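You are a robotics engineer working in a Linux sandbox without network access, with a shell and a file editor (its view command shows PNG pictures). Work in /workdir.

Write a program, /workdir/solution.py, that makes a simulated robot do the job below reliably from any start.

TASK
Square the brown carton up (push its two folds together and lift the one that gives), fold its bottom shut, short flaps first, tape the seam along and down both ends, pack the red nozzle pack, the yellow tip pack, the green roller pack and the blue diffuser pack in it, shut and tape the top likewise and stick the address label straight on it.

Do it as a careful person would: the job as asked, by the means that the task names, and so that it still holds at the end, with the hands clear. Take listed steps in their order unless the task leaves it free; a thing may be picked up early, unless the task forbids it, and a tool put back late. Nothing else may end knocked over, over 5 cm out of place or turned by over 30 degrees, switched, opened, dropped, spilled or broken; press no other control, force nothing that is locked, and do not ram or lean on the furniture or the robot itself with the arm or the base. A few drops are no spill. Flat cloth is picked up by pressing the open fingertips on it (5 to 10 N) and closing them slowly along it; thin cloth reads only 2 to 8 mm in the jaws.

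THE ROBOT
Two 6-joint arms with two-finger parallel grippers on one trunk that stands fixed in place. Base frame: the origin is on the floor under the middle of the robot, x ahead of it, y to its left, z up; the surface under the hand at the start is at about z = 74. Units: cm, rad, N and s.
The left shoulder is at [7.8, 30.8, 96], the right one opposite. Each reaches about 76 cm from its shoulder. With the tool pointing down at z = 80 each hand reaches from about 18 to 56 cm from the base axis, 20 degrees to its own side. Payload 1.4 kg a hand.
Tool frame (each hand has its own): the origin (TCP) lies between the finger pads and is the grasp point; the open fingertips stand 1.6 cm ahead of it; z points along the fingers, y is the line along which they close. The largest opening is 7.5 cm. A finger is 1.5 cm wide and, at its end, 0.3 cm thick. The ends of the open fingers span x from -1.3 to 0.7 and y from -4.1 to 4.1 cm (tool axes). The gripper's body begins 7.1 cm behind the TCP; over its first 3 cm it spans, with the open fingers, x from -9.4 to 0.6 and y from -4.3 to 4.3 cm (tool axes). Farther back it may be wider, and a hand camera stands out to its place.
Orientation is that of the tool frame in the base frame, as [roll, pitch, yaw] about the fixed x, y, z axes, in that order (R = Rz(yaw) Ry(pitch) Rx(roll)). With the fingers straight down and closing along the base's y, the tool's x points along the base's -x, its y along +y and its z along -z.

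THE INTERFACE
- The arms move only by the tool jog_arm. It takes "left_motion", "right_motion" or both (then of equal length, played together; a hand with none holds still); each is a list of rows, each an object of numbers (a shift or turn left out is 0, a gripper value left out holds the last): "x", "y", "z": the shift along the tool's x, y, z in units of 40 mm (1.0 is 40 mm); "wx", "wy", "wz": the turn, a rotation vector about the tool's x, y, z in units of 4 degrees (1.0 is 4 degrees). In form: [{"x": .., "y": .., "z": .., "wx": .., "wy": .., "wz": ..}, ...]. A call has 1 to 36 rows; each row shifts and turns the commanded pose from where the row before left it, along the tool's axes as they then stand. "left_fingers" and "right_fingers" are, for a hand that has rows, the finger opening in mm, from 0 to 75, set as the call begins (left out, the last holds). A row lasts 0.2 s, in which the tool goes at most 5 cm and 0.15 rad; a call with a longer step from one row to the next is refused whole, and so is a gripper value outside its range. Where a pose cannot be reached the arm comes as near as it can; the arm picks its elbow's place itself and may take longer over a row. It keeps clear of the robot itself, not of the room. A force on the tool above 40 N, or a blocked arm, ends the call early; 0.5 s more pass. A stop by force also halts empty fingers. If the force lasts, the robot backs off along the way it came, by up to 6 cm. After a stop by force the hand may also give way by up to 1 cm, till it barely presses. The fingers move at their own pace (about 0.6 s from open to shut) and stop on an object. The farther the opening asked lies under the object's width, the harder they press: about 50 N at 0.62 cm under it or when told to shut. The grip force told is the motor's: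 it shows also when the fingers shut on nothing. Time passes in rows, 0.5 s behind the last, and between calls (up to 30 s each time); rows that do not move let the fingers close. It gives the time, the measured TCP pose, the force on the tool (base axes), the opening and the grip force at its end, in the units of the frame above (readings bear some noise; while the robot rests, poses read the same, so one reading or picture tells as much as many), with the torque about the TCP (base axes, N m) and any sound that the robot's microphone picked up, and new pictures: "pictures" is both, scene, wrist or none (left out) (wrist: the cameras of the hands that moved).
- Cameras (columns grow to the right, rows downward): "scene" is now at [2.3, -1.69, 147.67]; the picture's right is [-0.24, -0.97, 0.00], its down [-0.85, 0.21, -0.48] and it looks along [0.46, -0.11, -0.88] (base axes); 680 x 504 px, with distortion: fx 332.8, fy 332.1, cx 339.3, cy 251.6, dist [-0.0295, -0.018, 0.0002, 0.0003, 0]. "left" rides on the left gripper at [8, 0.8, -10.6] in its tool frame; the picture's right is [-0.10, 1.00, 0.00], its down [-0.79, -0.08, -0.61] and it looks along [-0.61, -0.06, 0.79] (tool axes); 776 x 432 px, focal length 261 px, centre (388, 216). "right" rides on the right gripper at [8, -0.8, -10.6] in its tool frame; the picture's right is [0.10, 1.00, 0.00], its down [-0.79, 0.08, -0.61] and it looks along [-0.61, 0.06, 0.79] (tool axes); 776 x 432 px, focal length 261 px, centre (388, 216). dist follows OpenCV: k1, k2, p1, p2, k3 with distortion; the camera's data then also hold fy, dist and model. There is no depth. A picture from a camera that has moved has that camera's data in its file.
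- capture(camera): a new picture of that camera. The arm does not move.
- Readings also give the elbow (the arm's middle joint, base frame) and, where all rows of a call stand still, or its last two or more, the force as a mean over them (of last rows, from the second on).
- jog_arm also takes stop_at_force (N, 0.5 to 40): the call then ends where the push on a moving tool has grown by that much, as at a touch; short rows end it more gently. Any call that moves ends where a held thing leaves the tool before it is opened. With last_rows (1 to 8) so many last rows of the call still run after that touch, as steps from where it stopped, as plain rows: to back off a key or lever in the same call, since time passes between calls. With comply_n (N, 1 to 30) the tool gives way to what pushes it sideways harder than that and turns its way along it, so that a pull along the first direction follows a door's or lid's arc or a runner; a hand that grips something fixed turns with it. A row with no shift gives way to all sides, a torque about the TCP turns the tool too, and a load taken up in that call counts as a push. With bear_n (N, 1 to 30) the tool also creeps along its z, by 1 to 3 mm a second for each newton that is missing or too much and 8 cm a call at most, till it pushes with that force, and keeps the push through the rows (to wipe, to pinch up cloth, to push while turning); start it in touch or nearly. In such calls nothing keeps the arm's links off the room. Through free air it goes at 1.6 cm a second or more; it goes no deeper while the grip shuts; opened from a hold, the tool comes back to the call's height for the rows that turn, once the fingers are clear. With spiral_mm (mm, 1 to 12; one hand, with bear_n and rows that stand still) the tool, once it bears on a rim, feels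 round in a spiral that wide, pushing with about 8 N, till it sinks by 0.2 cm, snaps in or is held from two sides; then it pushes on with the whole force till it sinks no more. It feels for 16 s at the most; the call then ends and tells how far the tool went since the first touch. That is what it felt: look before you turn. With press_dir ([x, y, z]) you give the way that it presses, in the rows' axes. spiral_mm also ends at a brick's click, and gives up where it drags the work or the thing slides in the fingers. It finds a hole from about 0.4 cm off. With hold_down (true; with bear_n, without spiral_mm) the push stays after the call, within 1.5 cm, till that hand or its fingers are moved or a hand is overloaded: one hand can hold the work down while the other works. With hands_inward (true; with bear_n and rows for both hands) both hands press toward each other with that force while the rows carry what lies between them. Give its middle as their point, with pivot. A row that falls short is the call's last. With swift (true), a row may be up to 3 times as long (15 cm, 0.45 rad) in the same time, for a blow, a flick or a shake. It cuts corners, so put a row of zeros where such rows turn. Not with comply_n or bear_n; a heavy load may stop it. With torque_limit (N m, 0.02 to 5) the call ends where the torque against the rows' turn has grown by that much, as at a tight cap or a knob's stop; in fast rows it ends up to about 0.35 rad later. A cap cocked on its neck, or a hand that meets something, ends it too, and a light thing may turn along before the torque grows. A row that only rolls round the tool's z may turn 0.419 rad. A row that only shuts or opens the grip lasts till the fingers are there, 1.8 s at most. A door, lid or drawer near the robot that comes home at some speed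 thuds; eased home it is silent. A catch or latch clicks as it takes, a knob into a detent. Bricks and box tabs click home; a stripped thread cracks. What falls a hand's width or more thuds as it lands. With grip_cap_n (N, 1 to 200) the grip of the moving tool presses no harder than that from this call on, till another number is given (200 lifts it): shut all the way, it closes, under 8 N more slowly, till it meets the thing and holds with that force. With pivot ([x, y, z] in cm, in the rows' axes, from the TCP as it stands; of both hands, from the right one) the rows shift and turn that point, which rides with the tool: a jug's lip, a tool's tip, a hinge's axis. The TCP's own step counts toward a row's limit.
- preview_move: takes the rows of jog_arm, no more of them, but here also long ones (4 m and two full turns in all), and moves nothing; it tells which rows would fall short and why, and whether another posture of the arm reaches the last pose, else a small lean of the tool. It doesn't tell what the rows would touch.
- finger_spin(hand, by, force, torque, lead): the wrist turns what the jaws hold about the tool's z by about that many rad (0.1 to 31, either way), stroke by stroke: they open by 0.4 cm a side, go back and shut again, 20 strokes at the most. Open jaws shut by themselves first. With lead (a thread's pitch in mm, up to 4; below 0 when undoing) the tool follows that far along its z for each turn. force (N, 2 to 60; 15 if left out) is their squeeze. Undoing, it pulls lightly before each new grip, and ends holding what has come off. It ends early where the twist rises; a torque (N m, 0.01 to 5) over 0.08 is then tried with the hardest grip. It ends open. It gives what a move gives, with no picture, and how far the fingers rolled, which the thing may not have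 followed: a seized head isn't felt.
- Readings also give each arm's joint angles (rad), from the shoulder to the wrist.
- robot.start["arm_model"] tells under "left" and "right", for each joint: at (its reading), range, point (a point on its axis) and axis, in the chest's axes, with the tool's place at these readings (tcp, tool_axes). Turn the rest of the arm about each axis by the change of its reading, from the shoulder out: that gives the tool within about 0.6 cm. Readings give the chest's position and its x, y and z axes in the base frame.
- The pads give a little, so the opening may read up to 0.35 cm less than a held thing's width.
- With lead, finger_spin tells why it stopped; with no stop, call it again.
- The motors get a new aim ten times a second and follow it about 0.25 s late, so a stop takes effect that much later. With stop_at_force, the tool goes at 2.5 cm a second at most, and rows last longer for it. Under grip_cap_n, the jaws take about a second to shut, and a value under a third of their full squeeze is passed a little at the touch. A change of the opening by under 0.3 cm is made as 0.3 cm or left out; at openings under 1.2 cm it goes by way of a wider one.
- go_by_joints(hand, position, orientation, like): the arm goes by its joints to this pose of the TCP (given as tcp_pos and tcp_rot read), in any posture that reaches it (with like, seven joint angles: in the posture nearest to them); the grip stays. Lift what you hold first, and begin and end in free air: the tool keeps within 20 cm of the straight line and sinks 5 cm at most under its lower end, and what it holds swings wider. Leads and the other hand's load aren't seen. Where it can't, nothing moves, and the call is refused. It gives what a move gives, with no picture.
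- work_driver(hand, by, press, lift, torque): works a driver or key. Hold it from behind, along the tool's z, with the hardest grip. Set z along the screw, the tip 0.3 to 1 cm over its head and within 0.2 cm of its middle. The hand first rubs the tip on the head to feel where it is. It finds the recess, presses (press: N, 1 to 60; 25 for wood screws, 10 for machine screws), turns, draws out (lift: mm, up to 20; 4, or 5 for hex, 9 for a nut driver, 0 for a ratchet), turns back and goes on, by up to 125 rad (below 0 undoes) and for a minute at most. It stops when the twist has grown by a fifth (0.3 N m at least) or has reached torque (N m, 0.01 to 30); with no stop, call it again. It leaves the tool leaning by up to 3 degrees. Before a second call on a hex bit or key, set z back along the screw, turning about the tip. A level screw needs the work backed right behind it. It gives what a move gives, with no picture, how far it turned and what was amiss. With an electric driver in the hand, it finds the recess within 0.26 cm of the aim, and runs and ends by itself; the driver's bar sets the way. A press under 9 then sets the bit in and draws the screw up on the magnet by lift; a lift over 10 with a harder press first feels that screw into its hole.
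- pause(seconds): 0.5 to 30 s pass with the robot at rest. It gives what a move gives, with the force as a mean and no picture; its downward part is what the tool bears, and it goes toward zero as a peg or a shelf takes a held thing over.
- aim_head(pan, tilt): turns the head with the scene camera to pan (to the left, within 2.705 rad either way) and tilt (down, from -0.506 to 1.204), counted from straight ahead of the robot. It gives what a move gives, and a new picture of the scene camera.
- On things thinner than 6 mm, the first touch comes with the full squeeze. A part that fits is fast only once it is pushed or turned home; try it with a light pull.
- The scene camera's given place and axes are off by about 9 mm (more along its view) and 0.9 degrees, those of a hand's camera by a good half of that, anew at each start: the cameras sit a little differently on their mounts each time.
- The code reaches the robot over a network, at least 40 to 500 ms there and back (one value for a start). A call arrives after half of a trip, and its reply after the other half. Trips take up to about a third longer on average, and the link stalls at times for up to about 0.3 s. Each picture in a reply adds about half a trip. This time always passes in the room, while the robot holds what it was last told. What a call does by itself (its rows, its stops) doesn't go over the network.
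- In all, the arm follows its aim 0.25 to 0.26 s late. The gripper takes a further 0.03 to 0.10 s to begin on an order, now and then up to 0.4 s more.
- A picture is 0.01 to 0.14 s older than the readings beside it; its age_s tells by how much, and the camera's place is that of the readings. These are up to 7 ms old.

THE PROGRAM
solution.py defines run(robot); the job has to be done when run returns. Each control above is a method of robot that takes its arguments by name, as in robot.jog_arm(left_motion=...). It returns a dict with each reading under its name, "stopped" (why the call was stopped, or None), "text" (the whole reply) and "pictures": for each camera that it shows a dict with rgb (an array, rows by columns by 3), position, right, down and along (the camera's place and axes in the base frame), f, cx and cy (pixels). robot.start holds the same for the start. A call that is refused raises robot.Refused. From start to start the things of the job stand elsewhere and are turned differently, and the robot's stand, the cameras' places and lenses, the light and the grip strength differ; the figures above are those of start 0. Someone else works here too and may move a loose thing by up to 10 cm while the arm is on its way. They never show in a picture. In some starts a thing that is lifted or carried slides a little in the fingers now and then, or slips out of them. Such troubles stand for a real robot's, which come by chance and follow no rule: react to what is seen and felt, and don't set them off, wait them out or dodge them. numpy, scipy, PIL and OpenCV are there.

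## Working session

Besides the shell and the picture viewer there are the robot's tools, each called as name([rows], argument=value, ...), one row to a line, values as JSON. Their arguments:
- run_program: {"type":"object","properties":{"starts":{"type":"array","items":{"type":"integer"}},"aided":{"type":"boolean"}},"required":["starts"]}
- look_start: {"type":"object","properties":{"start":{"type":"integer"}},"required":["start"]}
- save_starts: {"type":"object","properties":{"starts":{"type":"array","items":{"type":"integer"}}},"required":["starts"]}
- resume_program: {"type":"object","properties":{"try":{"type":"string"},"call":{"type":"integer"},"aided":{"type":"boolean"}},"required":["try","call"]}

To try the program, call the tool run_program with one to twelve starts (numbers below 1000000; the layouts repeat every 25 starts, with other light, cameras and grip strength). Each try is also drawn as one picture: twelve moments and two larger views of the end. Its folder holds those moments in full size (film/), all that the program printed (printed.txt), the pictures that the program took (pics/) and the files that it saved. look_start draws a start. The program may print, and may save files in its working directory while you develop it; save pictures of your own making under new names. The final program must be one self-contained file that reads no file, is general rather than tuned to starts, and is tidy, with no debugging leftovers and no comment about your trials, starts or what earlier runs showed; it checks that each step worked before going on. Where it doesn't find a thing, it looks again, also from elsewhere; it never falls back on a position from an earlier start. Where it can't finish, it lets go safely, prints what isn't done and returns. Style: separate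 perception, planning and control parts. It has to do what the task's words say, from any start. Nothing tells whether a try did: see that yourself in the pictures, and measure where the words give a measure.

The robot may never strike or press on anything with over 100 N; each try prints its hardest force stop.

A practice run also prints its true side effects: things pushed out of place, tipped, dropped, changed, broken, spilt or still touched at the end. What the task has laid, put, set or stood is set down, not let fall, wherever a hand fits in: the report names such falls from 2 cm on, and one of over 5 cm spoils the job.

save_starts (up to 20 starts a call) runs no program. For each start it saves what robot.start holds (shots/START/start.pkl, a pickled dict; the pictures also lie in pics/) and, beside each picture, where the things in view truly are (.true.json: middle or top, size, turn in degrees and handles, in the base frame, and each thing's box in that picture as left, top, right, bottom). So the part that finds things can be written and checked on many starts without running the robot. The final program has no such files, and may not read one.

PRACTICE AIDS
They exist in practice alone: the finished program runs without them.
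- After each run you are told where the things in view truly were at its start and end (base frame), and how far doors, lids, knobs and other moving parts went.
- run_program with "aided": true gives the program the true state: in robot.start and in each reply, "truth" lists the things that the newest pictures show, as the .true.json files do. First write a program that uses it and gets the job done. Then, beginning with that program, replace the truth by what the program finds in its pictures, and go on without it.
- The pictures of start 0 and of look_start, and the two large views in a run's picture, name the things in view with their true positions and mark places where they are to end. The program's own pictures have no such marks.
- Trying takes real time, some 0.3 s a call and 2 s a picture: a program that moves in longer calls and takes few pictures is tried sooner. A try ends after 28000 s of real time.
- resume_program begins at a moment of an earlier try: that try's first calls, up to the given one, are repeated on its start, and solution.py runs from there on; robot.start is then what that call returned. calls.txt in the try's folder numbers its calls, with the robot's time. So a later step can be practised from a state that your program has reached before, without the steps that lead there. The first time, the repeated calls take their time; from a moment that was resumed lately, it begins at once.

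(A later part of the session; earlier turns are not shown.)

```bash
cd /workdir; sed -n 266,302p src/c_poses.py; cat src/d_control.py
```

```text
def spreading_way(box, top, side, pitch, lean):
    """A shut hand's poses from above the open box to the inside of a long flap, and bending that outward."""
    def at(out, above, force=0.0):
        tip = spot(box, INWARD[side] * out, 0, top + above)
        return bearing(side, placing(tip, box.R @ rot_y(-lean) @ pointing(pitch, 90 * INWARD[side])), (tip, box.R @ AHEAD * INWARD[side] * force))
    return [at(4.0, 11.0), at(4.0, 5.2), at(7.0, 5.2, 2.0), at(9.0, 5.0, 5.5)]


def plan_spreading(box, top, blocks):
    def rate(side, option):
        return fitness(side, spreading_way(box, top, side, *option), hand_balls(side, 0.0), blocks + ROBOT_BLOCKS)

    options = list(itertools.product((25, 35), (-10, 0, 10, 20, 30)))
    chosen = {side: best_of(options, functools.partial(rate, side), lambda option: 0.002 * abs(option[1] + 10 * INWARD[side])) for side in SIDES}
    return all(chosen.values()) and {side: spreading_way(box, top, side, *chosen[side]) for side in SIDES}


def straddle_pose(box, height, force=0.0):
    """The open left hand with one fingertip on each long flap."""
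    point = spot(box, 0, 3.0, height)
    return bearing("left", placing(point, box.R @ pointing(40, -90)), (point, -UP * force))


# --- The packs ---

# Where a pack goes in the box: the hand's place across and along, its lean and pitch, and how far off its middle the pack is held.
Slot = namedtuple("Slot", "across along lean pitch overhang")
SLOTS = {"red": Slot(-2.7, -1.8, -7, 12, 2.4), "yellow": Slot(3.6, -6.0, 12, 34, -1.2),
         "green": Slot(-2.9, -6.2, -7, 34, -0.6), "blue": Slot(4.0, -1.8, 12, 12, 2.0)}
GRIP_HEIGHT, BOX_FLOOR, HOVER = 2.4, 0.7, 5.0

# How a pack is taken: the hand's azimuth as seen from the pack, its pitch, how far off its middle the pack is held, and
# by how much the jaws turn the pack as they shut.
Pick = namedtuple("Pick", "azimuth pitch overhang skew", defaults=[0])



# =====================================================================================================================
# Control: moving the soft arms and the head, and the steps of the job.
# =====================================================================================================================

class Trouble(Exception):
    """A step did not work."""


def expect(condition, trouble):
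    """Passes on what holds, and raises Trouble for what does not."""
    if not condition:
        raise Trouble(trouble)
    return condition


class Arms:
    """Keeps the commanded pose of both hands and turns tool poses into the robot's rows."""

    def __init__(self, robot):
        self.robot = robot
        self.reply = robot.start
        self.aim = {side: self.pose(side) for side in SIDES}
        self.load = {side: np.zeros((0, 4)) for side in SIDES}
        self.heard = ""

    def pose(self, side):
        turn = Rotation.from_euler("xyz", self.reply[side + "_tcp_rot"]).as_matrix()
        return Pose(np.array(self.reply[side + "_tcp_pos"], float), turn)

    def point(self, side, offset=TIP):
        return spot(self.pose(side), *offset)

    def opening(self, side):
        return float(self.reply[side + "_finger_gap"])

    def hand(self, side):
        return np.vstack([hand_balls(side, round(self.opening(side), 1)), self.load[side]])

    def lagging(self, side, goal):
        """The command for a goal close by, given how far the hand lags behind its command here."""
        now, aim = self.pose(side), self.aim[side]
        return Pose(goal.p + aim.p - now.p, aim.R @ now.R.T @ goal.R)

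    def send(self, paths, fingers, options):
        """One call of the robot. Returns whether the hands were sent all the way."""
        call = dict(options)
        ways = {side: [self.aim[side]] + path for side, path in paths.items()}
        for side, way in ways.items():
            steps = [np.r_[a.R.T @ (b.p - a.p), np.degrees(turn_of(a.R.T @ b.R))] / 4.0 for a, b in zip(way, way[1:])]
            call[side + "_motion"] = [dict(zip(("x", "y", "z", "wx", "wy", "wz"), map(float, step))) for step in steps]
        call.update({side + "_fingers": float(np.clip(10 * value, 0, 75)) for side, value in fingers.items()})
        try:
            self.reply = self.robot.jog_arm(**call)
        except self.robot.Refused as refusal:
            raise Trouble(f"a move was refused: {refusal}") from refusal
        self.heard += str(self.reply.get("heard") or "")
        stopped, short = self.reply["stopped"], "out of reach" in self.reply["text"]
        for side, way in ways.items():
            self.aim[side] = self.anchor(side) if stopped or short else way[-1]
        expect(not stopped, f"a move was stopped: {stopped}")
        return not short

    def anchor(self, side):
        """Where a call has ended early, the robot's own aim is not known; a move by joints to where the hand stands sets it anew."""
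        pose = within_reach(side, self.pose(side))
        with contextlib.suppress(self.robot.Refused):
            self.reply = self.robot.go_by_joints(hand=side, position=pose.p.tolist(), orientation=Rotation.from_matrix(pose.R).as_euler("xyz").tolist(),
                                                 like=np.insert(solve_joints(side, pose)[0], 2, 0.0).tolist())
        return pose

    def move(self, goals, step=1.0, turn=3.5, fingers=None, wait=0, **options):
        """Moves hands in step along straight lines through their goals, at most step cm and turn degrees a row."""
        goals = {side: goal if isinstance(goal, list) else [goal] for side, goal in goals.items()}
        at = {side: self.aim[side] for side in goals}
        paths = {side: [] for side in goals}
        for k in range(max(map(len, goals.values()))):
            to = {side: within_reach(side, goal[min(k, len(goal) - 1)]) for side, goal in goals.items()}
            count = 1 + int(max(max(norm(to[s].p - at[s].p) / step, angle_between(at[s].R, to[s].R) / turn) for s in to))
            for side in to:
                paths[side] += [between(at[side], to[side], (i + 1) / count) for i in range(count)]
            at = to
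        paths = {side: path + path[-1:] * wait for side, path in paths.items()}
        return all(self.send({side: path[first:first + 36] for side, path in paths.items()}, fingers or {}, options)
                   for first in range(0, max(map(len, paths.values())), 36))

    def grip(self, side, opening, force=200.0):
        self.move({side: self.aim[side]}, fingers={side: opening}, wait=3, grip_cap_n=force)

    def let_go(self, side, opening):
        self.load[side] = np.zeros((0, 4))
        self.grip(side, opening)

    def settle(self, goals, fingers=None, tolerance=0.3):
        """Takes out what the hands lag behind their goals, and sets the fingers meanwhile."""
        for _ in range(3):
            again = {}
            for side, goal in goals.items():
                now, aim, goal = self.pose(side), self.aim[side], within_reach(side, goal)
                if norm(goal.p - now.p) > tolerance or side in (fingers or {}):
                    again[side] = Pose(aim.p + np.clip(goal.p - now.p, -1.5, 1.5), between(now, goal, 0.7).R @ now.R.T @ aim.R)
            if again:
                self.move(again, fingers=fingers, wait=1 if fingers else 0)
            fingers = None

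    def travel(self, goals, blocks, keep=2.5, shut=True):
        """Brings hands to their goals by ways that keep clear of the blocks and of each other; empty hands shut."""
        goals = {side: goal for side, goal in goals.items() if not alike(goal, self.aim[side], 0.05, 0.2)}
        hands = {side: self.hand(side) for side in SIDES}
        ways = {}
        for order in itertools.permutations(goals):
            at, ways = dict(self.aim), {}
            for side in order:
                beside = arm_balls(other(side), at[other(side)], hands[other(side)])
                ways[side], at[side] = plan_travel(side, at[side], goals[side], hands[side], blocks, beside, keep), goals[side]
            if all(ways.values()):
                break
        expect(all(ways.values()), "there is no free way for a hand")
        both = len(ways) == 2 and in_step(ways, hands)
        for part in [both] if both else [{side: way} for side, way in ways.items()]:
            fingers = {side: 0.0 for side in part if shut and not len(self.load[side]) and self.opening(side) > 0.2
                       and clearance(arm_balls(side, self.pose(side), hands[side]), blocks) > 0.5}
            expect(self.move(part, step=4.8, turn=8.2, fingers=fingers), "a hand fell short on its way")

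    def pause(self, seconds):
        self.reply = self.robot.pause(seconds=seconds)


class Eyes:
    """Takes pictures and finds the things in them."""

    HEAD_POSES = ((0.0, 1.0), (-0.45, 0.95), (0.35, 1.0))

    def __init__(self, robot, arms):
        self.robot, self.arms = robot, arms
        self.mount, self.head = np.zeros(6), None

    def picture(self, head):
        if head == self.head:
            return self.robot.capture(camera="scene")["pictures"]["scene"]
        self.head = head
        return self.robot.aim_head(pan=head[0], tilt=head[1])["pictures"]["scene"]

    def calibrate(self):
        heads = ((-0.75, 1.1), (0.0, 1.2), (0.75, 1.1), (0.0, 0.65), self.HEAD_POSES[0])
        self.mount = calibrate_head([self.picture(head) for head in heads][::-1])

    def scene(self, head=HEAD_POSES[0]):
        hiding = [arm_balls(side, self.arms.pose(side), hand_balls(side, round(self.arms.opening(side), 1))) for side in SIDES]
        return View(self.picture(head), self.mount, np.vstack(hiding))

    def hand(self, side):
        return View(self.robot.capture(camera=side)["pictures"][side])

    def find(self, finders):
        """The fits of those things that are found, each by its finder; for what is missed the head looks again, turned."""
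        found = {}
        for head in self.HEAD_POSES:
            if len(found) < len(finders):
                view = self.scene(head)
                fits = {name: finder(view) for name, finder in finders.items() if name not in found}
                found.update({name: fit.values for name, fit in fits.items() if trusted(fit)})
        return found
```

```bash
cd /workdir; sed -n 1,400p src/e_job.py
```

```text
class Roller:
    """Leads the roller of the gun in the right hand round the box; places are in the box's frame."""

    def __init__(self, arms, box):
        self.arms, self.box = arms, box
        self.roller, self.drift = GUN_ROLLER.copy(), np.zeros(3)

    def gun(self):
        p, R = self.arms.pose("right")
        R = R @ GUN_GRASP.R.T
        return Pose(p + R @ (self.roller - GUN_ROLLER - GUN_GRASP.p), R)

    def place(self):
        return self.box.R.T @ (spot(self.gun(), *GUN_ROLLER) - self.box.p)

    def correct(self, offset):
        """Takes note that the roller truly lies that far from where it was thought to be."""
        self.roller = self.roller + self.gun().R.T @ self.box.R @ offset

    def go(self, along, height, lean, force=(0.0, 0.0), learn=(0.6, 0.0, 0.0)):
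        goal = vec(0.0, along, height)
        self.arms.move({"right": taping_pose(self.box, goal + self.drift, lean, self.roller, force)}, step=0.7, turn=4.0)
        self.drift = np.clip(self.drift + vec(*learn) * (goal - self.place()), -3.0, 3.0)


class Job:
    """The steps of the job. Each starts from what is seen, checks its outcome and may be tried again."""

    def __init__(self, robot):
        self.arms = Arms(robot)
        self.eyes = Eyes(robot, self.arms)
        self.bench = Bench()
        self.station = self.gun_home = self.gun_rest = self.held = None
        self.squeeze = LIGHT_SQUEEZE

    # --- Looking, and getting over trouble ---

    def park(self, *sides):
        self.arms.travel({side: PARKED[side] for side in sides or SIDES}, self.bench.blocks())

    def look_round(self):
        self.park()
        self.eyes.calibrate()
        bench, view = self.bench, self.eyes.scene()
        bench.table = find_table(view)
        bench.leaflet = [solid for solid in [find_leaflet(view, bench.table)] if solid]
        self.see_things()
        expect(len(bench.packs) == len(PACKS), "not all packs are found")
        found = self.eyes.find({"carton": lambda view: find_flat_carton(view, bench.table)})
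        bench.carton = on_table(*expect(found, "the flat carton is not found")["carton"])
        self.gun_home = bench.gun

    def see_things(self):
        """Finds the gun, the label and the loose packs; what the carton hides keeps its place. The hands are parked."""
        bench = self.bench
        found = self.eyes.find({"gun": lambda view: find_gun(view, bench.table), "label": lambda view: find_label(view, bench.table)})
        bench.gun = on_table(*found["gun"]) if "gun" in found else expect(bench.gun, "the tape gun is not found")
        bench.label = on_table(*found["label"]) if "label" in found else expect(bench.label, "the label is not found")
        taken = gun_blocks(bench.gun) + ([bench.solid()] if bench.form is not FLAT else [])
        bench.packs.update(self.eyes.find({name: functools.partial(find_pack, name=name, table=bench.table, taken=taken) for name in bench.loose}))

    def see_carton(self, form=None, near=None):
        """Finds the carton in a form. Returns the further values of that form."""
        bench = self.bench
        bench.form, bench.carton = form or bench.form, near or bench.carton
        found = self.eyes.find({"carton": lambda view: find_carton(view, bench.table, bench.form, bench.carton)})
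        values = expect(found, "the carton is not seen as it should be")["carton"]
        bench.carton = on_table(*values[:3])
        return values[3:]

    def approach(self, goals, fingers=None):
        """Brings the hands up to the carton, and makes sure that it has stayed where it was."""
        before = self.bench.carton
        expect(min(reach_margin(side, goal) for side, goal in goals.items()) > -0.05, "the carton is out of reach")
        self.arms.travel(goals, self.bench.blocks(), keep=2.0)
        self.arms.settle(goals, fingers)
        self.see_carton()
        expect(alike(before, self.bench.carton, 1.5, 6.0), "the carton has moved")
        self.bench.carton = before

    def free_hands(self, tries=3):
        """Takes the pressure off, sets down what is held and parks the hands."""
        arms = self.arms
        try:
            if self.gun_rest and arms.opening("right") < 1.5 or self.held and arms.opening(self.held[0]) < 2.0:
                self.gun_rest = self.held = None
                arms.load = {side: np.zeros((0, 4)) for side in SIDES}
            arms.move({"left": arms.pose("left"), "right": carrying(arms.pose("right")) if self.gun_rest else arms.pose("right")})
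            for side in SIDES:
                if not len(arms.load[side]) and 0.6 < arms.opening(side) < 6.5:
                    arms.grip(side, arms.opening(side) + 1.0)
            if self.gun_rest:
                self.park("left")
                self.put_gun()
            if self.held:
                self.put_pack(self.held[-1])
            self.park()
        except Trouble:
            if tries == 1:
                raise
            self.free_hands(tries - 1)

    def attempt(self, step, *arguments, tries=4):
        """Runs a step; after trouble the hands come away and everything is looked at afresh for another try."""
        for left in range(tries, 0, -1):
            try:
                return step(*arguments)
            except Trouble:
                if left == 1:
                    raise
            self.free_hands()
            self.see_things()
            self.see_carton()

    # --- Loose things on the table ---

    def drag(self, frames, presses, force):
        """Drags a flat thing along its frames and a little beyond, for what the fingertips lag; they are over it."""
        arms = self.arms
        frames = frames + [between(frames[0], frames[-1], 1 + 1.0 / max(norm(frames[-1].p - frames[0].p), 4.0))]

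        def hands(frame, before, offsets):
            poses = {}
            for side, press in presses.items():
                way = spot(frame, *press.point) - spot(before, *press.point)
                poses[side] = press_pose(side, shifted(frame, offsets[side]), press, 0.0, force * (0.35 * way / (norm(way) + 0.1) - UP))
            return poses

        arms.move(hands(frames[0], frames[0], dict.fromkeys(presses, np.zeros(3))))
        felt = {side: arms.point(side, finger_edge(-press.camera)) - spot(frames[0], *press.point) for side, press in presses.items()}
        arms.move(together([hands(frame, before, felt) for before, frame in zip(frames, frames[1:])]), step=1.3)
        arms.move({side: [arms.pose(side), shifted(arms.pose(side), UP * 4.0)] for side in presses}, step=1.5)

    def see_pack_below(self, side, name):
        pack = self.bench.packs[name]
        fit = find_pack_below(self.eyes.hand(side), name, pack)
        seen = on_table(*fit.values)
        expect(fit.misfit < 0.3 and alike(seen, pack, 2.5, 20.0), f"the {name} pack has moved")
        return seen

    def take_pack(self, side, name, pick):
        arms, bench = self.arms, self.bench
        pack = bench.packs[name]
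        over = pick_pose(pack, pick, HOVER)
        arms.travel({other(side): PARKED[other(side)], side: over}, bench.blocks())
        arms.settle({side: over}, {side: FULL_OPENING})
        seen = self.see_pack_below(side, name)
        arms.move({side: [arms.lagging(side, pick_pose(seen, pick, height)) for height in (HOVER - 0.5, 0.0)]}, step=1.2)
        if arms.pose(side).p[2] > TABLE + GRIP_HEIGHT + 0.5:
            arms.move({side: shifted(arms.aim[side], UP * (TABLE + GRIP_HEIGHT - arms.pose(side).p[2]))})
        if arms.pose(side).p[2] < TABLE + GRIP_HEIGHT + 1.0:
            arms.grip(side, 0.0, 20.0)
        if not 2.2 < arms.opening(side) < 6.6:
            arms.let_go(side, FULL_OPENING)
            arms.move({side: shifted(arms.aim[side], UP * (HOVER + 1.0))}, step=1.5)
            raise Trouble(f"the {name} pack is not in the jaws")
        pick, (length, width, _) = pick._replace(skew=0), pack.size
        hand, body = pick_pose(pack, pick), [spot(pack, end * (length - width) / 2, 0, width / 2) for end in (-1, 1)]
        arms.load[side] = np.array([np.r_[hand.R.T @ (point - hand.p), width / 2] for point in body])
        self.held = side, name, pick, bench.packs.pop(name)
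        arms.move({side: shifted(arms.aim[side], UP * HOVER)}, step=1.5)

    def put_pack(self, place):
        arms, bench = self.arms, self.bench
        side, name, pick, _ = self.held
        arms.travel({side: pick_pose(place, pick, HOVER)}, bench.blocks(), keep=1.5)
        arms.move({side: [arms.lagging(side, pick_pose(place, pick, height)) for height in (1.0, -0.5)]})
        bench.packs[name], self.held = place, None
        arms.let_go(side, min(arms.opening(side) + 2.2, FULL_OPENING))
        arms.move({side: shifted(arms.aim[side], UP * (HOVER + 0.5))}, step=1.8)

    def clear_away(self, needed):
        """Moves the packs out of the room that is needed, to where the left hand can take them later."""
        bench = self.bench
        standing = [box_block(self.station, BOTTOM_UP)]

        def in_the_way(name):
            pack, earlier = bench.packs[name], list(PACKS)[:list(PACKS).index(name)]
            return (gap_between(pack_block(pack), needed) < -2.0
                    or not plan_pick(name, pack, bench.blocks(name, "carton", *earlier) + standing))

        def moves(names):
            """Ways to set one of them or a neighbour aside, the roomiest first; last, the right hand brings one nearer to the left."""
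            beside = [near for near in bench.packs for name in names if 0.0 < norm(bench.packs[near].p - bench.packs[name].p) < 9.5]
            for (side, margin), name in [*itertools.product((("left", 2.8), ("right", 2.8), ("left", 1.3)), names), *itertools.product([("left", 2.8)], beside)]:
                yield side, name, plan_set_aside(side, name, bench.packs[name], bench.blocks(name, "carton"), needed, bench.table, standing, margin)
            for name in names:
                if not plan_pick(name, bench.packs[name], bench.blocks(name, "carton")):
                    yield "right", name, plan_set_aside("right", name, bench.packs[name], bench.blocks(name, "carton"), [bench.solid()], bench.table, [], 2.8)

        for _ in range(14):
            names = sorted(filter(in_the_way, bench.packs), key=lambda name: norm(bench.packs[name].p - SHOULDER["left"]))
            if not names:
                return
            move = next((move for move in moves(names) if move[2]), None)
            if move:
                side, name, (pick, place) = move
                self.take_pack(side, name, pick)
                self.put_pack(place)
                continue
            pulls = ((name, plan_pull(bench.packs[name], bench.blocks(name, *nudged), bench.table))
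                     for nudged in ((), ("carton",)) for name in names[::-1])
            name, (frames, presses) = expect(next((pull for pull in pulls if pull[1]), None), "a pack can be neither taken nor pulled")
            self.pull_pack(name, frames, presses)
        raise Trouble("the packs do not get out of the way")

    def pull_pack(self, name, frames, presses):
        (side, press), = presses.items()
        over = press_pose(side, frames[0], press, 3.0)
        self.arms.travel({other(side): PARKED[other(side)], side: over}, self.bench.blocks(), keep=2.0)
        self.arms.settle({side: over})
        with contextlib.suppress(Trouble):
            offset = self.see_pack_below(side, name).p - frames[0].p
            frames = [shifted(frame, offset) for frame in frames]
        self.drag(frames, presses, 4.0)
        self.bench.packs[name] = Pack(*frames[-1], self.bench.packs[name].size)
        self.park()
        self.see_things()
        self.see_carton()

    # --- Squaring the carton up ---

    def square_up(self):
        bench = self.bench
        self.station = self.station or expect(plan_station(bench.fixtures(), bench.table), "there is no room to work in")
        for turn in range(8):
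            lean = 0.0 if bench.form is FLAT else self.see_tube()
            if lean > 81.0 - turn:
                return
            if lean > 45.0 or self.make_room(0.06 * 1.45 ** turn):
                self.open_out() if bench.form is FLAT else self.bend_again()
        raise Trouble("the carton does not become square")

    def make_room(self, bother):
        """Clears the packs away; then drags the flat carton towards a better place, or tells that it lies well enough."""
        bench = self.bench
        place = plan_squaring_place(bench.carton, self.station, bench.blocks("carton", *PACKS), bench.table, bother)
        stays = expect(place, "there is no room to square the carton") is bench.carton
        self.clear_away(room_needed(self.station) + [flat_block(frame) for frame in sweep(bench.carton, place)]
                        + [block_on(place, (14.0, 21.0, 10.0), x=-2.0, y=FOLD_BRACED + 9.5)])
        if not stays:
            frames, presses = expect(plan_drag(bench.carton, place, bench.blocks("carton"), bench.table), "the carton cannot be dragged")
            self.approach({side: press_pose(side, frames[0], press, 2.8 + 2 * bench.solid().half[2]) for side, press in presses.items()})
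            self.drag(frames, presses, 7.0)
            self.see_carton(near=frames[-1])
        return stays

    def see_tube(self):
        """Finds the carton anywhere between flat and square. Returns the angle of its short walls."""
        lean, = self.see_carton()
        self.bench.form = tube_form(lean) if lean > 15.0 else FLAT
        return lean

    def open_out(self):
        """Pushes the two folds of the flat carton together and lifts the one that gives."""
        arms, carton = self.arms, self.bench.carton
        along = carton.R @ LEFT

        def hands(gap, left_height, right_height):
            return {"left": bracing_pose(carton, spot(carton, -0.5, FOLD_BRACED + gap[0], left_height)),
                    "right": fork_pose(carton, spot(carton, -0.5, FOLD_GIVING - gap[1], right_height))}

        def tips():
            return arms.point("left", BRACING_TIP), arms.point("right", FORK_TIP)

        def apart():
            return (arms.pose("left").p - arms.pose("right").p) @ along

        self.approach(hands((2.3, 3.0), 2.5, 2.5), {"right": FORK_OPENING})
        arms.move(hands((2.3, 3.0), -1.3, -1.3), step=0.5)
        left_floor, right_floor = (tip[2] - TABLE for tip in tips())
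        arms.move(together([hands((2.3, 3.0), left_floor + 0.4, right_floor + 0.3), hands((-0.2, -0.7), left_floor + 0.2, right_floor + 0.1)]), step=0.7)
        braced, giving = (vec(*tip[:2], TABLE + floor) for tip, floor in zip(tips(), (left_floor, right_floor)))
        flat = apart()
        for steps in (((4, 0.0), (7, 1.5), (10, 3.0)), ((13, 4.0), (15, 5.5), (15, 7.0)), ((19, 7.0),), ((22, 6.0),)):
            arms.move(together([{"left": bracing_pose(carton, braced, 0, -along * 0.7 * force - UP * 7.0),
                                 "right": fork_pose(carton, giving + UP * lift, along * force - UP * (force * lift / 37 if lift else 2.0))}
                                for force, lift in steps]), step=0.6, turn=2.0)
            if apart() < flat - 2.1:
                break
        self.bench.form = tube_form(40.0)
        expect(apart() < flat - 2.1 and tips()[1][2] > giving[2] + 2.5, "the fold does not give")
        self.bend_over(carton, braced, giving, 40)

    def bend_again(self):
        arms, carton, (lean,) = self.arms, self.bench.carton, self.bench.form.more
        braced, giving = spot(carton, -0.5, FOLD_BRACED + 0.3, 0.3), spot(carton, -0.5, FOLD_GIVING - 0.3, 0.0)
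        self.approach({"left": bracing_pose(carton, braced + carton.R @ vec(0, 2.5, 1.5), lean),
                       "right": fork_pose(carton, giving + carton.R @ (fold_arc(lean) - LEFT * 3.5))}, {"right": FORK_OPENING})
        arms.move({"left": bracing_pose(carton, braced, lean), "right": fork_pose(carton, giving + carton.R @ fold_arc(lean))})
        self.bend_over(carton, braced, giving, int(lean))

    def bend_over(self, carton, braced, giving, start):
        """Leads the fold that gives well past square and holds it there, so that the card springs back to square."""
        def hands(angle, radius=SHORT_WALL, effort=1.0):
            point = giving + carton.R @ fold_arc(angle, radius)
            push = unit(braced - point) * np.interp(angle, (40, 60, 100, 120), (7, 3.5, 2, 0.5)) - UP * np.interp(angle, (100, 120), (0, 2))
            brace = (carton.R @ -LEFT * np.interp(angle, (40, 60), (5, 2)) - UP * 6.0) * (angle < 118)
            return {"left": bracing_pose(carton, braced + UP * 0.4 * (angle >= 118), angle, brace), "right": fork_pose(carton, point, push * effort)}

        self.arms.move(together([hands(angle) for angle in [*range(start, 114, 10), 117, 122, 128, OVERBEND]]), step=1.2, turn=3.0)
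        self.bench.form = tube_form(88.0)
        self.arms.pause(20.0)
        back = [hands(angle, radius, 0.0)["right"] for angle, radius in ((120, 15), (105, 15), (95, 15.3), (85, 15.5), (75, 16), (65, 18.5))]
        self.arms.move({"right": back}, step=1.4)

    # --- Moving the box ---

    def carry_tube(self, way):
        arms = self.arms
        self.approach({"right": PARKED["right"], "left": way[0]}, {"left": FULL_OPENING})
        level, entered, lifted, nipped = (arms.lagging("left", pose) for pose in way[1:5])
        arms.move({"left": [level, entered]}, step=1.2)
        arms.move({"left": lifted}, fingers={"left": 2.5})
        try:
            arms.move({"left": nipped}, fingers={"left": 0.0}, wait=3, grip_cap_n=200.0)
            held = arms.opening("left") > 0.12
            arms.move({"left": way[5:-1] if held else entered}, step=1.2)
        finally:
            arms.grip("left", FULL_OPENING)
        arms.move({"left": way[-1] if held else way[1::-1]}, step=1.6)
        expect(held, "the flap is not in the jaws")

    def true_up(self):
        """Pushes the standing tube's sharp corners together, past square, so that it springs back to square at the station."""
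        bench = self.bench
        frames = sweep(bench.carton, self.station)

        def hands(frame, *state):
            return {side: cup_pose(side, frame, *state) for side in SIDES}

        self.approach(hands(frames[0], CUP_STAND_OFF), dict.fromkeys(SIDES, FULL_OPENING))
        self.arms.move(together([hands(frames[0], 1.0)] + [hands(frame, 0.0, CUP_FORCE) for frame in frames]), step=1.0, wait=3)
        self.arms.move(together([hands(frames[-1], 1.0), hands(frames[-1], CUP_STAND_OFF)]), step=1.2)
        self.see_carton(near=frames[-1])

    def squeeze_along(self, frames, holds, easing=()):
        """Leads the box through frames between two fingertips; through the last frames the squeeze eases by factors."""
        arms = self.arms

        def hands(frame, gap, effort=0.0):
            return {side: squeeze_pose(side, frame, holds[side], gap, self.squeeze * effort) for side in SIDES}

        self.approach(hands(frames[0], STAND_OFF))
        arms.move(together([hands(frames[0], 0.0), hands(frames[0], 0.0, 1.0)]), step=1.1)
        left, right = (arms.point(side, finger_edge(INWARD[side])) for side in SIDES)
        gap = float(np.clip((left - right) @ frames[0].R @ LEFT / 2 - holds["left"].half, -1.0, 1.0))
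        efforts = [1.0] * (len(frames) - len(easing)) + list(easing)
        arms.move(together([hands(frame, gap, effort) for frame, effort in zip(frames, efforts)]), step=1.1, turn=3.3)
        arms.move(together([hands(frames[-1], gap), hands(frames[-1], STAND_OFF)]), step=1.2)

    def shift_box(self, goal, distance=2.0, angle=6.0):
        bench = self.bench
        for _ in range(4):
            if alike(bench.carton, goal, distance, angle):
                return
            beyond = Pose(goal.p, between(bench.carton, goal, 1.06).R)
            place, *way = expect(plan_shift(bench.carton, beyond, bench.form, bench.blocks("carton")), "the box cannot be shifted")
            self.squeeze_along(*way)
            self.see_carton(near=place)
        expect(alike(bench.carton, goal, 2 * distance, 2 * angle), "the box does not come to its place")

    def roll_box(self, plan, roll, form, face, behind=0.0):
        """Rolls the box forward by a plan into a form that shows a face on top; its middle ends that far behind the station."""
        bench = self.bench
        way = plan() if alike(bench.carton, self.station, 16.0, 25.0) else None
        if not way:
            self.shift_box(self.station)
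            way = expect(plan(), "the box cannot be rolled")
        before = bench.form, bench.carton
        try:
            roll(way)
        except Trouble:
            self.free_hands()
        try:
            angles = self.see_carton(form, shifted(self.station, -AHEAD * behind))
            expect(top_face(self.eyes.scene(), bench.solid()) == face and min(angles, default=0) > -22.0, "the box has not rolled")
        except Trouble:
            bench.form, bench.carton = before
            raise

    def roll_squeezed(self, grip, ahead, *outcome):
        """Rolls the box between two fingertips that hold it at grip (x, z), onto the face that lies that far ahead of them."""
        bench = self.bench

        def plan():
            start = Pose(spot(bench.carton, grip[0], 0, grip[1]), bench.carton.R)
            return plan_roll(start, self.station, ahead, bench.solid(), bench.blocks("carton"))

        self.squeeze = FIRM_SQUEEZE
        self.roll_box(plan, lambda way: self.squeeze_along(*way, easing=(0.7, 0.45, 0.2)), *outcome)

    def stand_bottom_up(self):
        bench = self.bench
        self.square_up()
        self.roll_box(lambda: plan_standing_up(bench.carton, self.station, bench.blocks("carton")), self.carry_tube, standing_form(BOTTOM_UP), "open")

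    def lay_over(self):
```

```bash
cd /workdir; sed -n 400,742p src/e_job.py
```

```text
    def lay_over(self):
        self.roll_squeezed((0.0, 11.5), HALF_WIDTH, LYING, "plain", 11.5 - BOTTOM_UP / 2)

    def stand_upright(self):
        self.roll_squeezed((11.5 - BOTTOM_UP / 2, HALF_WIDTH), BOTTOM_UP - 11.5, standing_form(UPRIGHT), "open")

    # --- The flaps ---

    def taping_place(self, top):
        return expect(plan_taping_place(self.station, top, self.bench.fixtures(), self.bench.table), "there is no room to tape in")

    def fold(self, top):
        self.attempt(self.fold_pair, SHORT_FLAPS, top)
        self.attempt(self.fold_pair, LONG_FLAPS, top)

    def fold_pair(self, pair, top):
        """Folds two opposite flaps at once; where one of them stays behind, the other hand helps with it."""
        folded = []
        for _ in range(4):
            if pair is LONG_FLAPS:
                self.shift_box(self.taping_place(top))
            else:
                self.true_up() if top == BOTTOM_UP else self.shift_box(self.station, 4.0, 12.0)
            reached = self.lead_flaps(pair, top, folded)
            if pair is LONG_FLAPS:
                self.park()
                seen = self.see_carton(standing_form(top, len(FLAPS)))[2:]
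                folded = [flap.side for flap, angle in zip(pair, seen) if abs(angle - flap.rest) < 17.0]
            else:
                seen = self.see_carton(standing_form(top, len(pair)))[:2]
                folded = [flap.side for flap, angle, felt in zip(pair, seen, reached) if angle > 55.0 and felt > 118.0]
            if len(folded) == len(pair):
                return
        raise Trouble("the flaps do not stay down")

    def lead_flaps(self, pair, top, helping):
        """Leads a fingertip along the arc of each flap, a little ahead of the angle that is felt and the harder the more the
        flap lags, and holds it there till the crease has set. Returns the angles that were reached."""
        arms, box = self.arms, self.bench.carton
        folding, most = np.array([flap.side not in helping for flap in pair]), pair[0].most

        def hands(angles, efforts=0.0, back=0.0):
            angles, efforts = (np.where(folding, values, np.broadcast_to(values, 2)[::-1]) for values in (angles, efforts))
            return {flap.side: (helping_pose if flap.side in helping else folding_pose)(box, top, flap, angle, effort, back)
                    for flap, angle, effort in zip(pair, angles, efforts)}

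        def felt():
            return np.where(folding, [flap_angle(box, top, flap, arms.point(flap.side)) for flap in pair], most)

        self.approach(hands(0, back=FLAP_STAND_OFF), {flap.side: flap.opening for flap in pair if flap.opening})
        angles, efforts, across = np.full(2, 15.0), np.ones(2), box.R @ pair[0].out
        arms.move(together([hands(0, back=3.0), hands(0, 0.6), hands(angles, efforts)]), step=0.9)
        if not helping:
            box = shifted(box, across * np.mean([(arms.point(side) - spot(pose, *TIP)) @ across for side, pose in hands(angles).items()]))
        for _ in range(14):
            efforts = np.clip(efforts * np.where(felt() < angles - 11.0, 1.25, 0.8), 1.0, 15.0 / pair[0].force)
            angles = np.minimum(np.clip(felt(), 8.0, felt().min() + 20.0) + 21.0, most)
            arms.move(hands(angles, efforts), step=0.8)
            if felt().min() > 0.8 * most:
                arms.move(hands(most, 1.0 if most > 90 else 1.5), step=0.8)
                if most > 90:
                    arms.settle({side: pose for side, pose in hands(most).items() if side not in helping})
                arms.pause(15.0 if most > 90 else 6.0)
                break
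        reached = felt()
        away = [hands(np.minimum(reached, angle)) for angle in np.arange(most - 18.0, 25.0, -20.0)]
        arms.move(together(away + [hands(np.minimum(reached, 15.0), back=FLAP_STAND_OFF)]), step=1.6, turn=5.0)
        return reached

    # --- The tape ---

    def see_gun(self):
        found = self.eyes.find({"gun": lambda view: find_gun(view, self.bench.table)})
        self.bench.gun = on_table(*expect(found, "the tape gun is not found")["gun"])

    def reach_for_gun(self, over, opening):
        """Brings the open right hand over the gun, and makes sure that the gun has stayed where it was."""
        bench = self.bench
        self.arms.travel({"left": PARKED["left"], "right": over}, bench.blocks())
        self.arms.settle({"right": over}, {"right": opening})
        view = self.eyes.scene()
        fit = fit_outline(view, view.evidence("gun"), gun_shape, [(*bench.gun.p[:2], yaw_of(bench.gun.R))], (0.5, 0.5, 3.0))
        expect(fit.misfit < 0.25 and alike(on_table(*fit.values), bench.gun, 2.0, 15.0), "the tape gun has moved")

    def tow_gun(self, frames, tow):
        arms = self.arms
        self.reach_for_gun(towing_pose(frames[0], tow, HOVER), 6.0)
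        arms.move({"right": arms.lagging("right", towing_pose(frames[0], tow))}, step=1.2)
        arms.grip("right", 0.0)
        held = abs(arms.opening("right") - 2.6) < 0.8
        if held:
            arms.move({"right": [towing_pose(frame, tow) for frame in frames]}, step=1.0)
            arms.settle({"right": towing_pose(frames[-1], tow)}, tolerance=0.5)
            self.bench.gun = frames[-1]
        arms.move({"right": arms.pose("right")})
        arms.grip("right", 5.0)
        arms.move({"right": shifted(arms.aim["right"], UP * HOVER)}, step=1.6)
        expect(held, "the gun's handle is not in the jaws")
        self.park()
        self.see_gun()

    def take_gun(self):
        arms, bench = self.arms, self.bench
        for _ in range(3):
            if gun_fitness(bench.gun, bench.blocks("gun")) < 0.02:
                self.tow_gun(*expect(plan_tow_ready(bench.gun, bench.blocks("gun"), bench.table), "the tape gun is out of reach"))
        self.reach_for_gun(gun_grasp_pose(bench.gun, 7.0), 6.0)
        arms.move({"right": arms.lagging("right", gun_grasp_pose(bench.gun))}, step=1.4)
        arms.grip("right", 0.0)
        if abs(arms.opening("right") - 2.6) > 0.6:
            arms.grip("right", 6.0)
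            arms.move({"right": gun_grasp_pose(bench.gun, 7.0)}, step=1.5)
            raise Trouble("the gun's handle is not in the jaws")
        self.gun_rest, bench.gun, arms.load["right"] = bench.gun, None, GUN_IN_HAND
        arms.move({"right": carrying(gun_grasp_pose(self.gun_rest, 8.0))}, step=1.3)

    def put_gun(self):
        arms = self.arms
        high, low, down = (carrying(gun_grasp_pose(self.gun_rest, height)) for height in (8.0, 2.5, 0.0))
        arms.travel({"right": high}, self.bench.blocks())
        arms.move({"right": low}, step=1.5)
        arms.move({"right": [down, gun_grasp_pose(self.gun_rest, -0.3)]}, step=0.5)
        self.bench.gun, self.gun_rest = self.gun_rest, None
        arms.let_go("right", 6.0)
        arms.move({"right": shifted(arms.aim["right"], UP * 7.0)}, step=2.0)

    def lift_left_hand(self):
        self.arms.move({"left": [self.arms.pose("left"), shifted(self.arms.pose("left"), vec(0, 2.0, 4.5))]}, step=1.3)

    def see_shut_box(self, top):
        """The box with its flaps down, as a view and a frame; the frame stays as it was if the box is not clearly seen."""
        view, bench = self.eyes.scene(), self.bench
        fit = find_carton(view, bench.table, shut_form(top), bench.carton)
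        if trusted(fit) and alike(on_table(*fit.values), bench.carton, 5.0, 15.0):
            bench.carton = on_table(*fit.values)
        return view, bench.carton

    def tape(self, top):
        arms, bench = self.arms, self.bench
        self.shift_box(self.taping_place(top), 2.5, 7.0)
        self.take_gun()
        self.see_carton()
        roller = Roller(arms, bench.carton)
        along, height, lean = LINING_UP
        arms.travel({"right": taping_pose(roller.box, (0, along, top + height), lean, force=(0, 0))}, bench.blocks())
        roller.go(along, top + height, lean, learn=(0.7, 0.7, 0.7))
        fit = find_roller(self.eyes.scene(), roller.gun())
        expect(fit.seen > 0.5 and norm(fit.values[:2]) < 4.0, "the gun does not sit right in the hand")
        roller.correct(roller.box.R.T @ vec(*fit.values[:2], 0))
        self.hold_flaps(top)
        roller.box = self.see_shut_box(top)[1]
        self.tape_first_end(roller, top)
        self.tape_seam(roller, top)
        unbroken = self.tape_second_end(roller, top)
        self.lift_left_hand()
        self.park("left")
        self.put_gun()
        self.park()
        seam, end = taped_share(*self.see_shut_box(top), top)
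        expect(unbroken and seam > 0.8 and end >= 3.0, "the tape does not cover the seam and the ends")
        bench.form = shut_form(top)

    def hold_flaps(self, top):
        """Presses both long flaps down with the open left hand."""
        arms, box, hinge = self.arms, self.bench.carton, top + FLAPS[-1].rise
        self.approach({"left": straddle_pose(box, hinge + 9.0)}, {"left": FULL_OPENING})
        arms.move({"left": arms.lagging("left", straddle_pose(box, hinge + 4.5))})
        for height, force in ((3.0, 6.0), (1.5, 14.0), (0.3, 20.0)):
            arms.move({"left": straddle_pose(box, hinge + height, force)}, step=0.8)
        expect(arms.point("left")[2] < TABLE + hinge + 1.8, "the long flaps do not go down")
        arms.grip("left", 4.0)

    def tape_first_end(self, roller, top):
        """Sets the tape on the far end and rolls it up to the edge; where it is not heard to unwind, the roller is set anew."""
        for aside in (0.0, 1.2, -2.4):
            roller.correct(AHEAD * aside)
            for _ in range(2):
                roller.go(-WALL - 2.0, top - 4.6, -10, learn=(0.7, 0.6, 0.6))
            self.arms.heard = ""
            for _ in range(2):
                roller.go(-WALL, top - 4.6, -10, (6.0, 0.0))
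                roller.correct(LEFT * (-WALL - roller.place()[1]))
            for depth in (3.3, 2.0, 0.5):
                roller.go(-WALL, top - depth, -10, (6.0, 0.0))
            roller.go(-WALL - 1.0, top - 0.5, -10)
            if "rip" in self.arms.heard:
                break
        expect("rip" in self.arms.heard, "the tape does not stick to the far end")
        self.arms.heard = ""

    def tape_seam(self, roller, top):
        arms, bench = self.arms, self.bench
        blocks = bench.blocks("carton") + [box_block(roller.box, top)]
        level = top + ROLLER_RADIUS

        def roll(*steps):
            """Rolls on, and then looks how far the roller is off its course."""
            for along, lean in steps:
                roller.go(along, level, lean, (0.0, -6.0), learn=(0.6, 0.4, 0.0))
                roller.correct(UP * 0.7 * (level - roller.place()[2]))
            fit = find_roller_end(self.eyes.scene(), roller.box, roller.place())
            if fit.seen > 0.7:
                roller.correct(fit.values * (0.8, 0.5, 0.0))

        for along in (-10.6, -9.8, -9.0):
            roller.go(roller.place()[1], level + 1.7, -10, learn=(0.6, 0.0, 0.6))
            for _ in range(2):
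                roller.go(along, level + 1.7, -10, learn=(0.6, 0.6, 0.6))
            roller.go(along, level, -10, (0.0, -6.0))
            if roller.place()[2] > top + 0.2:
                break
        roll((-9.3, -9), (-7.8, -7))
        roll((-6.0, -4), (-4.0, 0))
        self.lift_left_hand()
        arms.travel({"left": Pose(vec(42.0, 38.0, 98.0), pointing(55, -70))}, bench.blocks())
        roll((-2.0, 7))
        roll((0.0, 15), (1.8, 24))
        roll((4.0, 35), (6.0, 44), (7.5, 52))
        pose = expect(plan_hold_down(roller.box, top, bench.fixtures()), "the box cannot be held down")
        arms.travel({"left": shifted(pose, UP * 3.0)}, blocks, keep=2.0)
        for force in (7.0, 14.0, 20.0):
            arms.move({"left": bearing("left", pose, (spot(pose, *TIP), -UP * force))})
        for along in (9.0, 10.3):
            roller.go(along, level, 52, (0.0, -6.0), learn=(0.6, 0.4, 0.0))

    def tape_second_end(self, roller, top):
        """Rolls the tape down the near end and tips the gun till its blade cuts. Returns whether the strip was whole till then."""
        for along, height in ((10.6, 2.2), (WALL + 1.5, 2.0), (WALL + 1.5, -0.8), (WALL + 1.2, -0.8)):
            roller.go(along, top + height, 52, learn=(0.6, 0.3, 0.6))
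        for _ in range(2):
            roller.go(WALL, top - 0.8, 52, (-6.0, 0.0))
            roller.correct(LEFT * (WALL - roller.place()[1]))
        for depth in (2.3, 3.8, 5.6):
            roller.go(WALL, top - depth, 52, (-6.0, 0.0), learn=(0.6, 0.0, 0.4))
        unbroken, self.arms.heard = "snap" not in self.arms.heard, ""
        for lean in (42, 34, 27, 20, 14):
            roller.go(WALL, top - 5.6, lean, (-4.5, 0.0))
            if "snap" in self.arms.heard:
                break
        roller.go(WALL + 3.5, top - 5.0, lean)
        return unbroken

    def return_gun(self):
        bench = self.bench
        for _ in range(3):
            if alike(bench.gun, self.gun_home, 2.0, 12.0):
                return
            frames, tow = expect(plan_tow_home(bench.gun, self.gun_home, bench.blocks("gun"), bench.table), "the gun cannot be put back")
            if alike(bench.gun, frames[-1], 1.2, 5.0):
                break
            self.tow_gun(frames, tow)
        expect(alike(bench.gun, self.gun_home, 4.5, 27.0), "the gun is not back in its place")

    # --- Packing and labelling ---

    def pack(self, name):
        """Puts a pack in its slot. For one that has slipped and is not on the table, the hand's camera looks into the box."""
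        arms, bench = self.arms, self.bench
        self.shift_box(self.station, 2.5, 8.0)
        if name in bench.packs:
            self.take_pack("left", name, expect(plan_pick(name, bench.packs[name], bench.blocks(name)), f"the {name} pack cannot be taken"))
            self.lower_pack(packing_way(bench.carton, SLOTS[name]))
        else:
            arms.travel({"left": peering_pose(bench.carton)}, bench.blocks(), keep=1.5)
            expect(shows_inside(self.eyes.hand("left"), name, bench.carton), f"the {name} pack is not seen in the box")
        bench.loose.remove(name)

    def lower_pack(self, way):
        arms = self.arms
        arms.travel({"left": way[0]}, self.bench.blocks(), keep=1.5)
        arms.settle({"left": way[0]})
        try:
            arms.move({"left": way[1:-1]}, step=1.3, turn=4.0)
            arms.move({"left": arms.lagging("left", shifted(way[-1], -UP * 0.4))}, step=0.8)
            expect(arms.opening("left") > 2.0, "the pack has slipped")
            expect(arms.pose("left").p[2] < way[-1].p[2] + 4.0, "the pack does not go down into the box")
            self.held = None
            arms.let_go("left", arms.opening("left") + 0.9)
        finally:
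            arms.move({"left": [pose for pose in way[-2:0:-1] if pose.p[2] > arms.pose("left").p[2]] + way[:1]}, step=1.7, turn=5.0)

    def stick_label(self):
        arms, bench = self.arms, self.bench
        for _ in range(3):
            place, pinch = expect(plan_label(bench.label, bench.carton, bench.fixtures(), bench.table), "the label cannot be reached")
            if place is bench.carton:
                break
            self.shift_box(place)
        label, box = bench.label, bench.carton
        arms.travel({"right": PARKED["right"], "left": label_pose(label, pinch, -2.5)}, bench.blocks(), keep=2.0)
        arms.settle({"left": label_pose(label, pinch, -2.5)}, {"left": 3.0})
        fit = find_label(self.eyes.scene(), bench.table)
        expect(not trusted(fit) or alike(on_table(*fit.values), label, 1.5, 10.0), "the label has moved")
        arms.move({"left": arms.lagging("left", label_pose(label, pinch, LABEL_OVERLAP))}, step=0.8)
        arms.settle({"left": label_pose(label, pinch, LABEL_OVERLAP)})
        arms.grip("left", 0.0)
        arms.move({"left": [label_pose(label, pinch, LABEL_OVERLAP - back, up) for back, up in ((1.6, 1.0), (4.6, 2.5), (7.0, 4.0), (7.8, 7.0))]}, step=0.8)
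        arms.travel({"left": laying_pose(box, pinch, 0.0, 7.0)}, bench.blocks("carton") + [box_block(box, UPRIGHT + 4.0)], keep=2.0, shut=False)
        for back, height in ((-0.6, 5.0), (-0.3, 3.0), (0.0, 1.2)):
            arms.move({"left": arms.lagging("left", laying_pose(box, pinch, back, height))}, step=0.8)
        dab = plan_dab(box, bench.fixtures())
        arms.travel({"right": dab(0, -3.0, 3.0)}, bench.blocks(), keep=2.0)
        arms.move({"right": dab(0, -3.0, 0.0, 6.0)}, step=0.8)
        arms.move({"left": laying_pose(box, pinch, 0.0, 1.4)}, fingers={"left": 1.5}, wait=3)
        arms.move({"left": [laying_pose(box, pinch, 2.4, 1.6), laying_pose(box, pinch, 7.0, 3.0)]}, step=0.8)
        self.park("left")
        for across, along in ((0, 0.5), (-2.2, 4.0), (2.2, 4.0), (2.2, -4.0), (-2.2, -4.0)):
            arms.move({"right": [shifted(arms.pose("right"), UP * 1.5), dab(across, along, 1.5), dab(across, along, 0.0, 5.0)]}, step=1.0)
        arms.move({"right": shifted(arms.pose("right"), UP * 4.0)}, step=1.5)
        self.park()
        self.see_carton()
        fit = find_stuck_label(self.eyes.scene(), bench.carton)
        expect(trusted(fit) and abs(wrap(fit.values[2] - yaw_of(bench.carton.R), 90)) < 8.0, "the label is not seen straight on the box")

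    def steps(self):
        """The job's steps in their order: what each is called, and what it does."""
        attempt = self.attempt
        return [("finding the things", self.look_round),
                ("squaring the carton up", lambda: attempt(self.square_up, tries=6)),
                ("standing it bottom up", lambda: attempt(self.stand_bottom_up)),
                ("folding its bottom shut", lambda: self.fold(BOTTOM_UP)),
                ("taping its bottom", lambda: attempt(self.tape, BOTTOM_UP)),
                ("laying it over", lambda: attempt(self.lay_over)),
                ("standing it upright", lambda: attempt(self.stand_upright)),
                *[(f"packing the {name} pack", functools.partial(attempt, self.pack, name)) for name in PACKS],
                ("folding its top shut", lambda: self.fold(UPRIGHT)),
                ("taping its top", lambda: attempt(self.tape, UPRIGHT)),
                ("putting the tape gun back", lambda: attempt(self.return_gun)),
                ("sticking the label on", lambda: attempt(self.stick_label, tries=2))]


def run(robot):
    job = Job(robot)
    steps = job.steps()
    for number, (_, step) in enumerate(steps):
        try:
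            step()
        except Exception as trouble:
            print(f"Stopped because {trouble}. Not done: {', '.join(name for name, _ in steps[number:])}.")
                job.free_hands()
            return
    print("The carton is packed, taped and labelled.")
```

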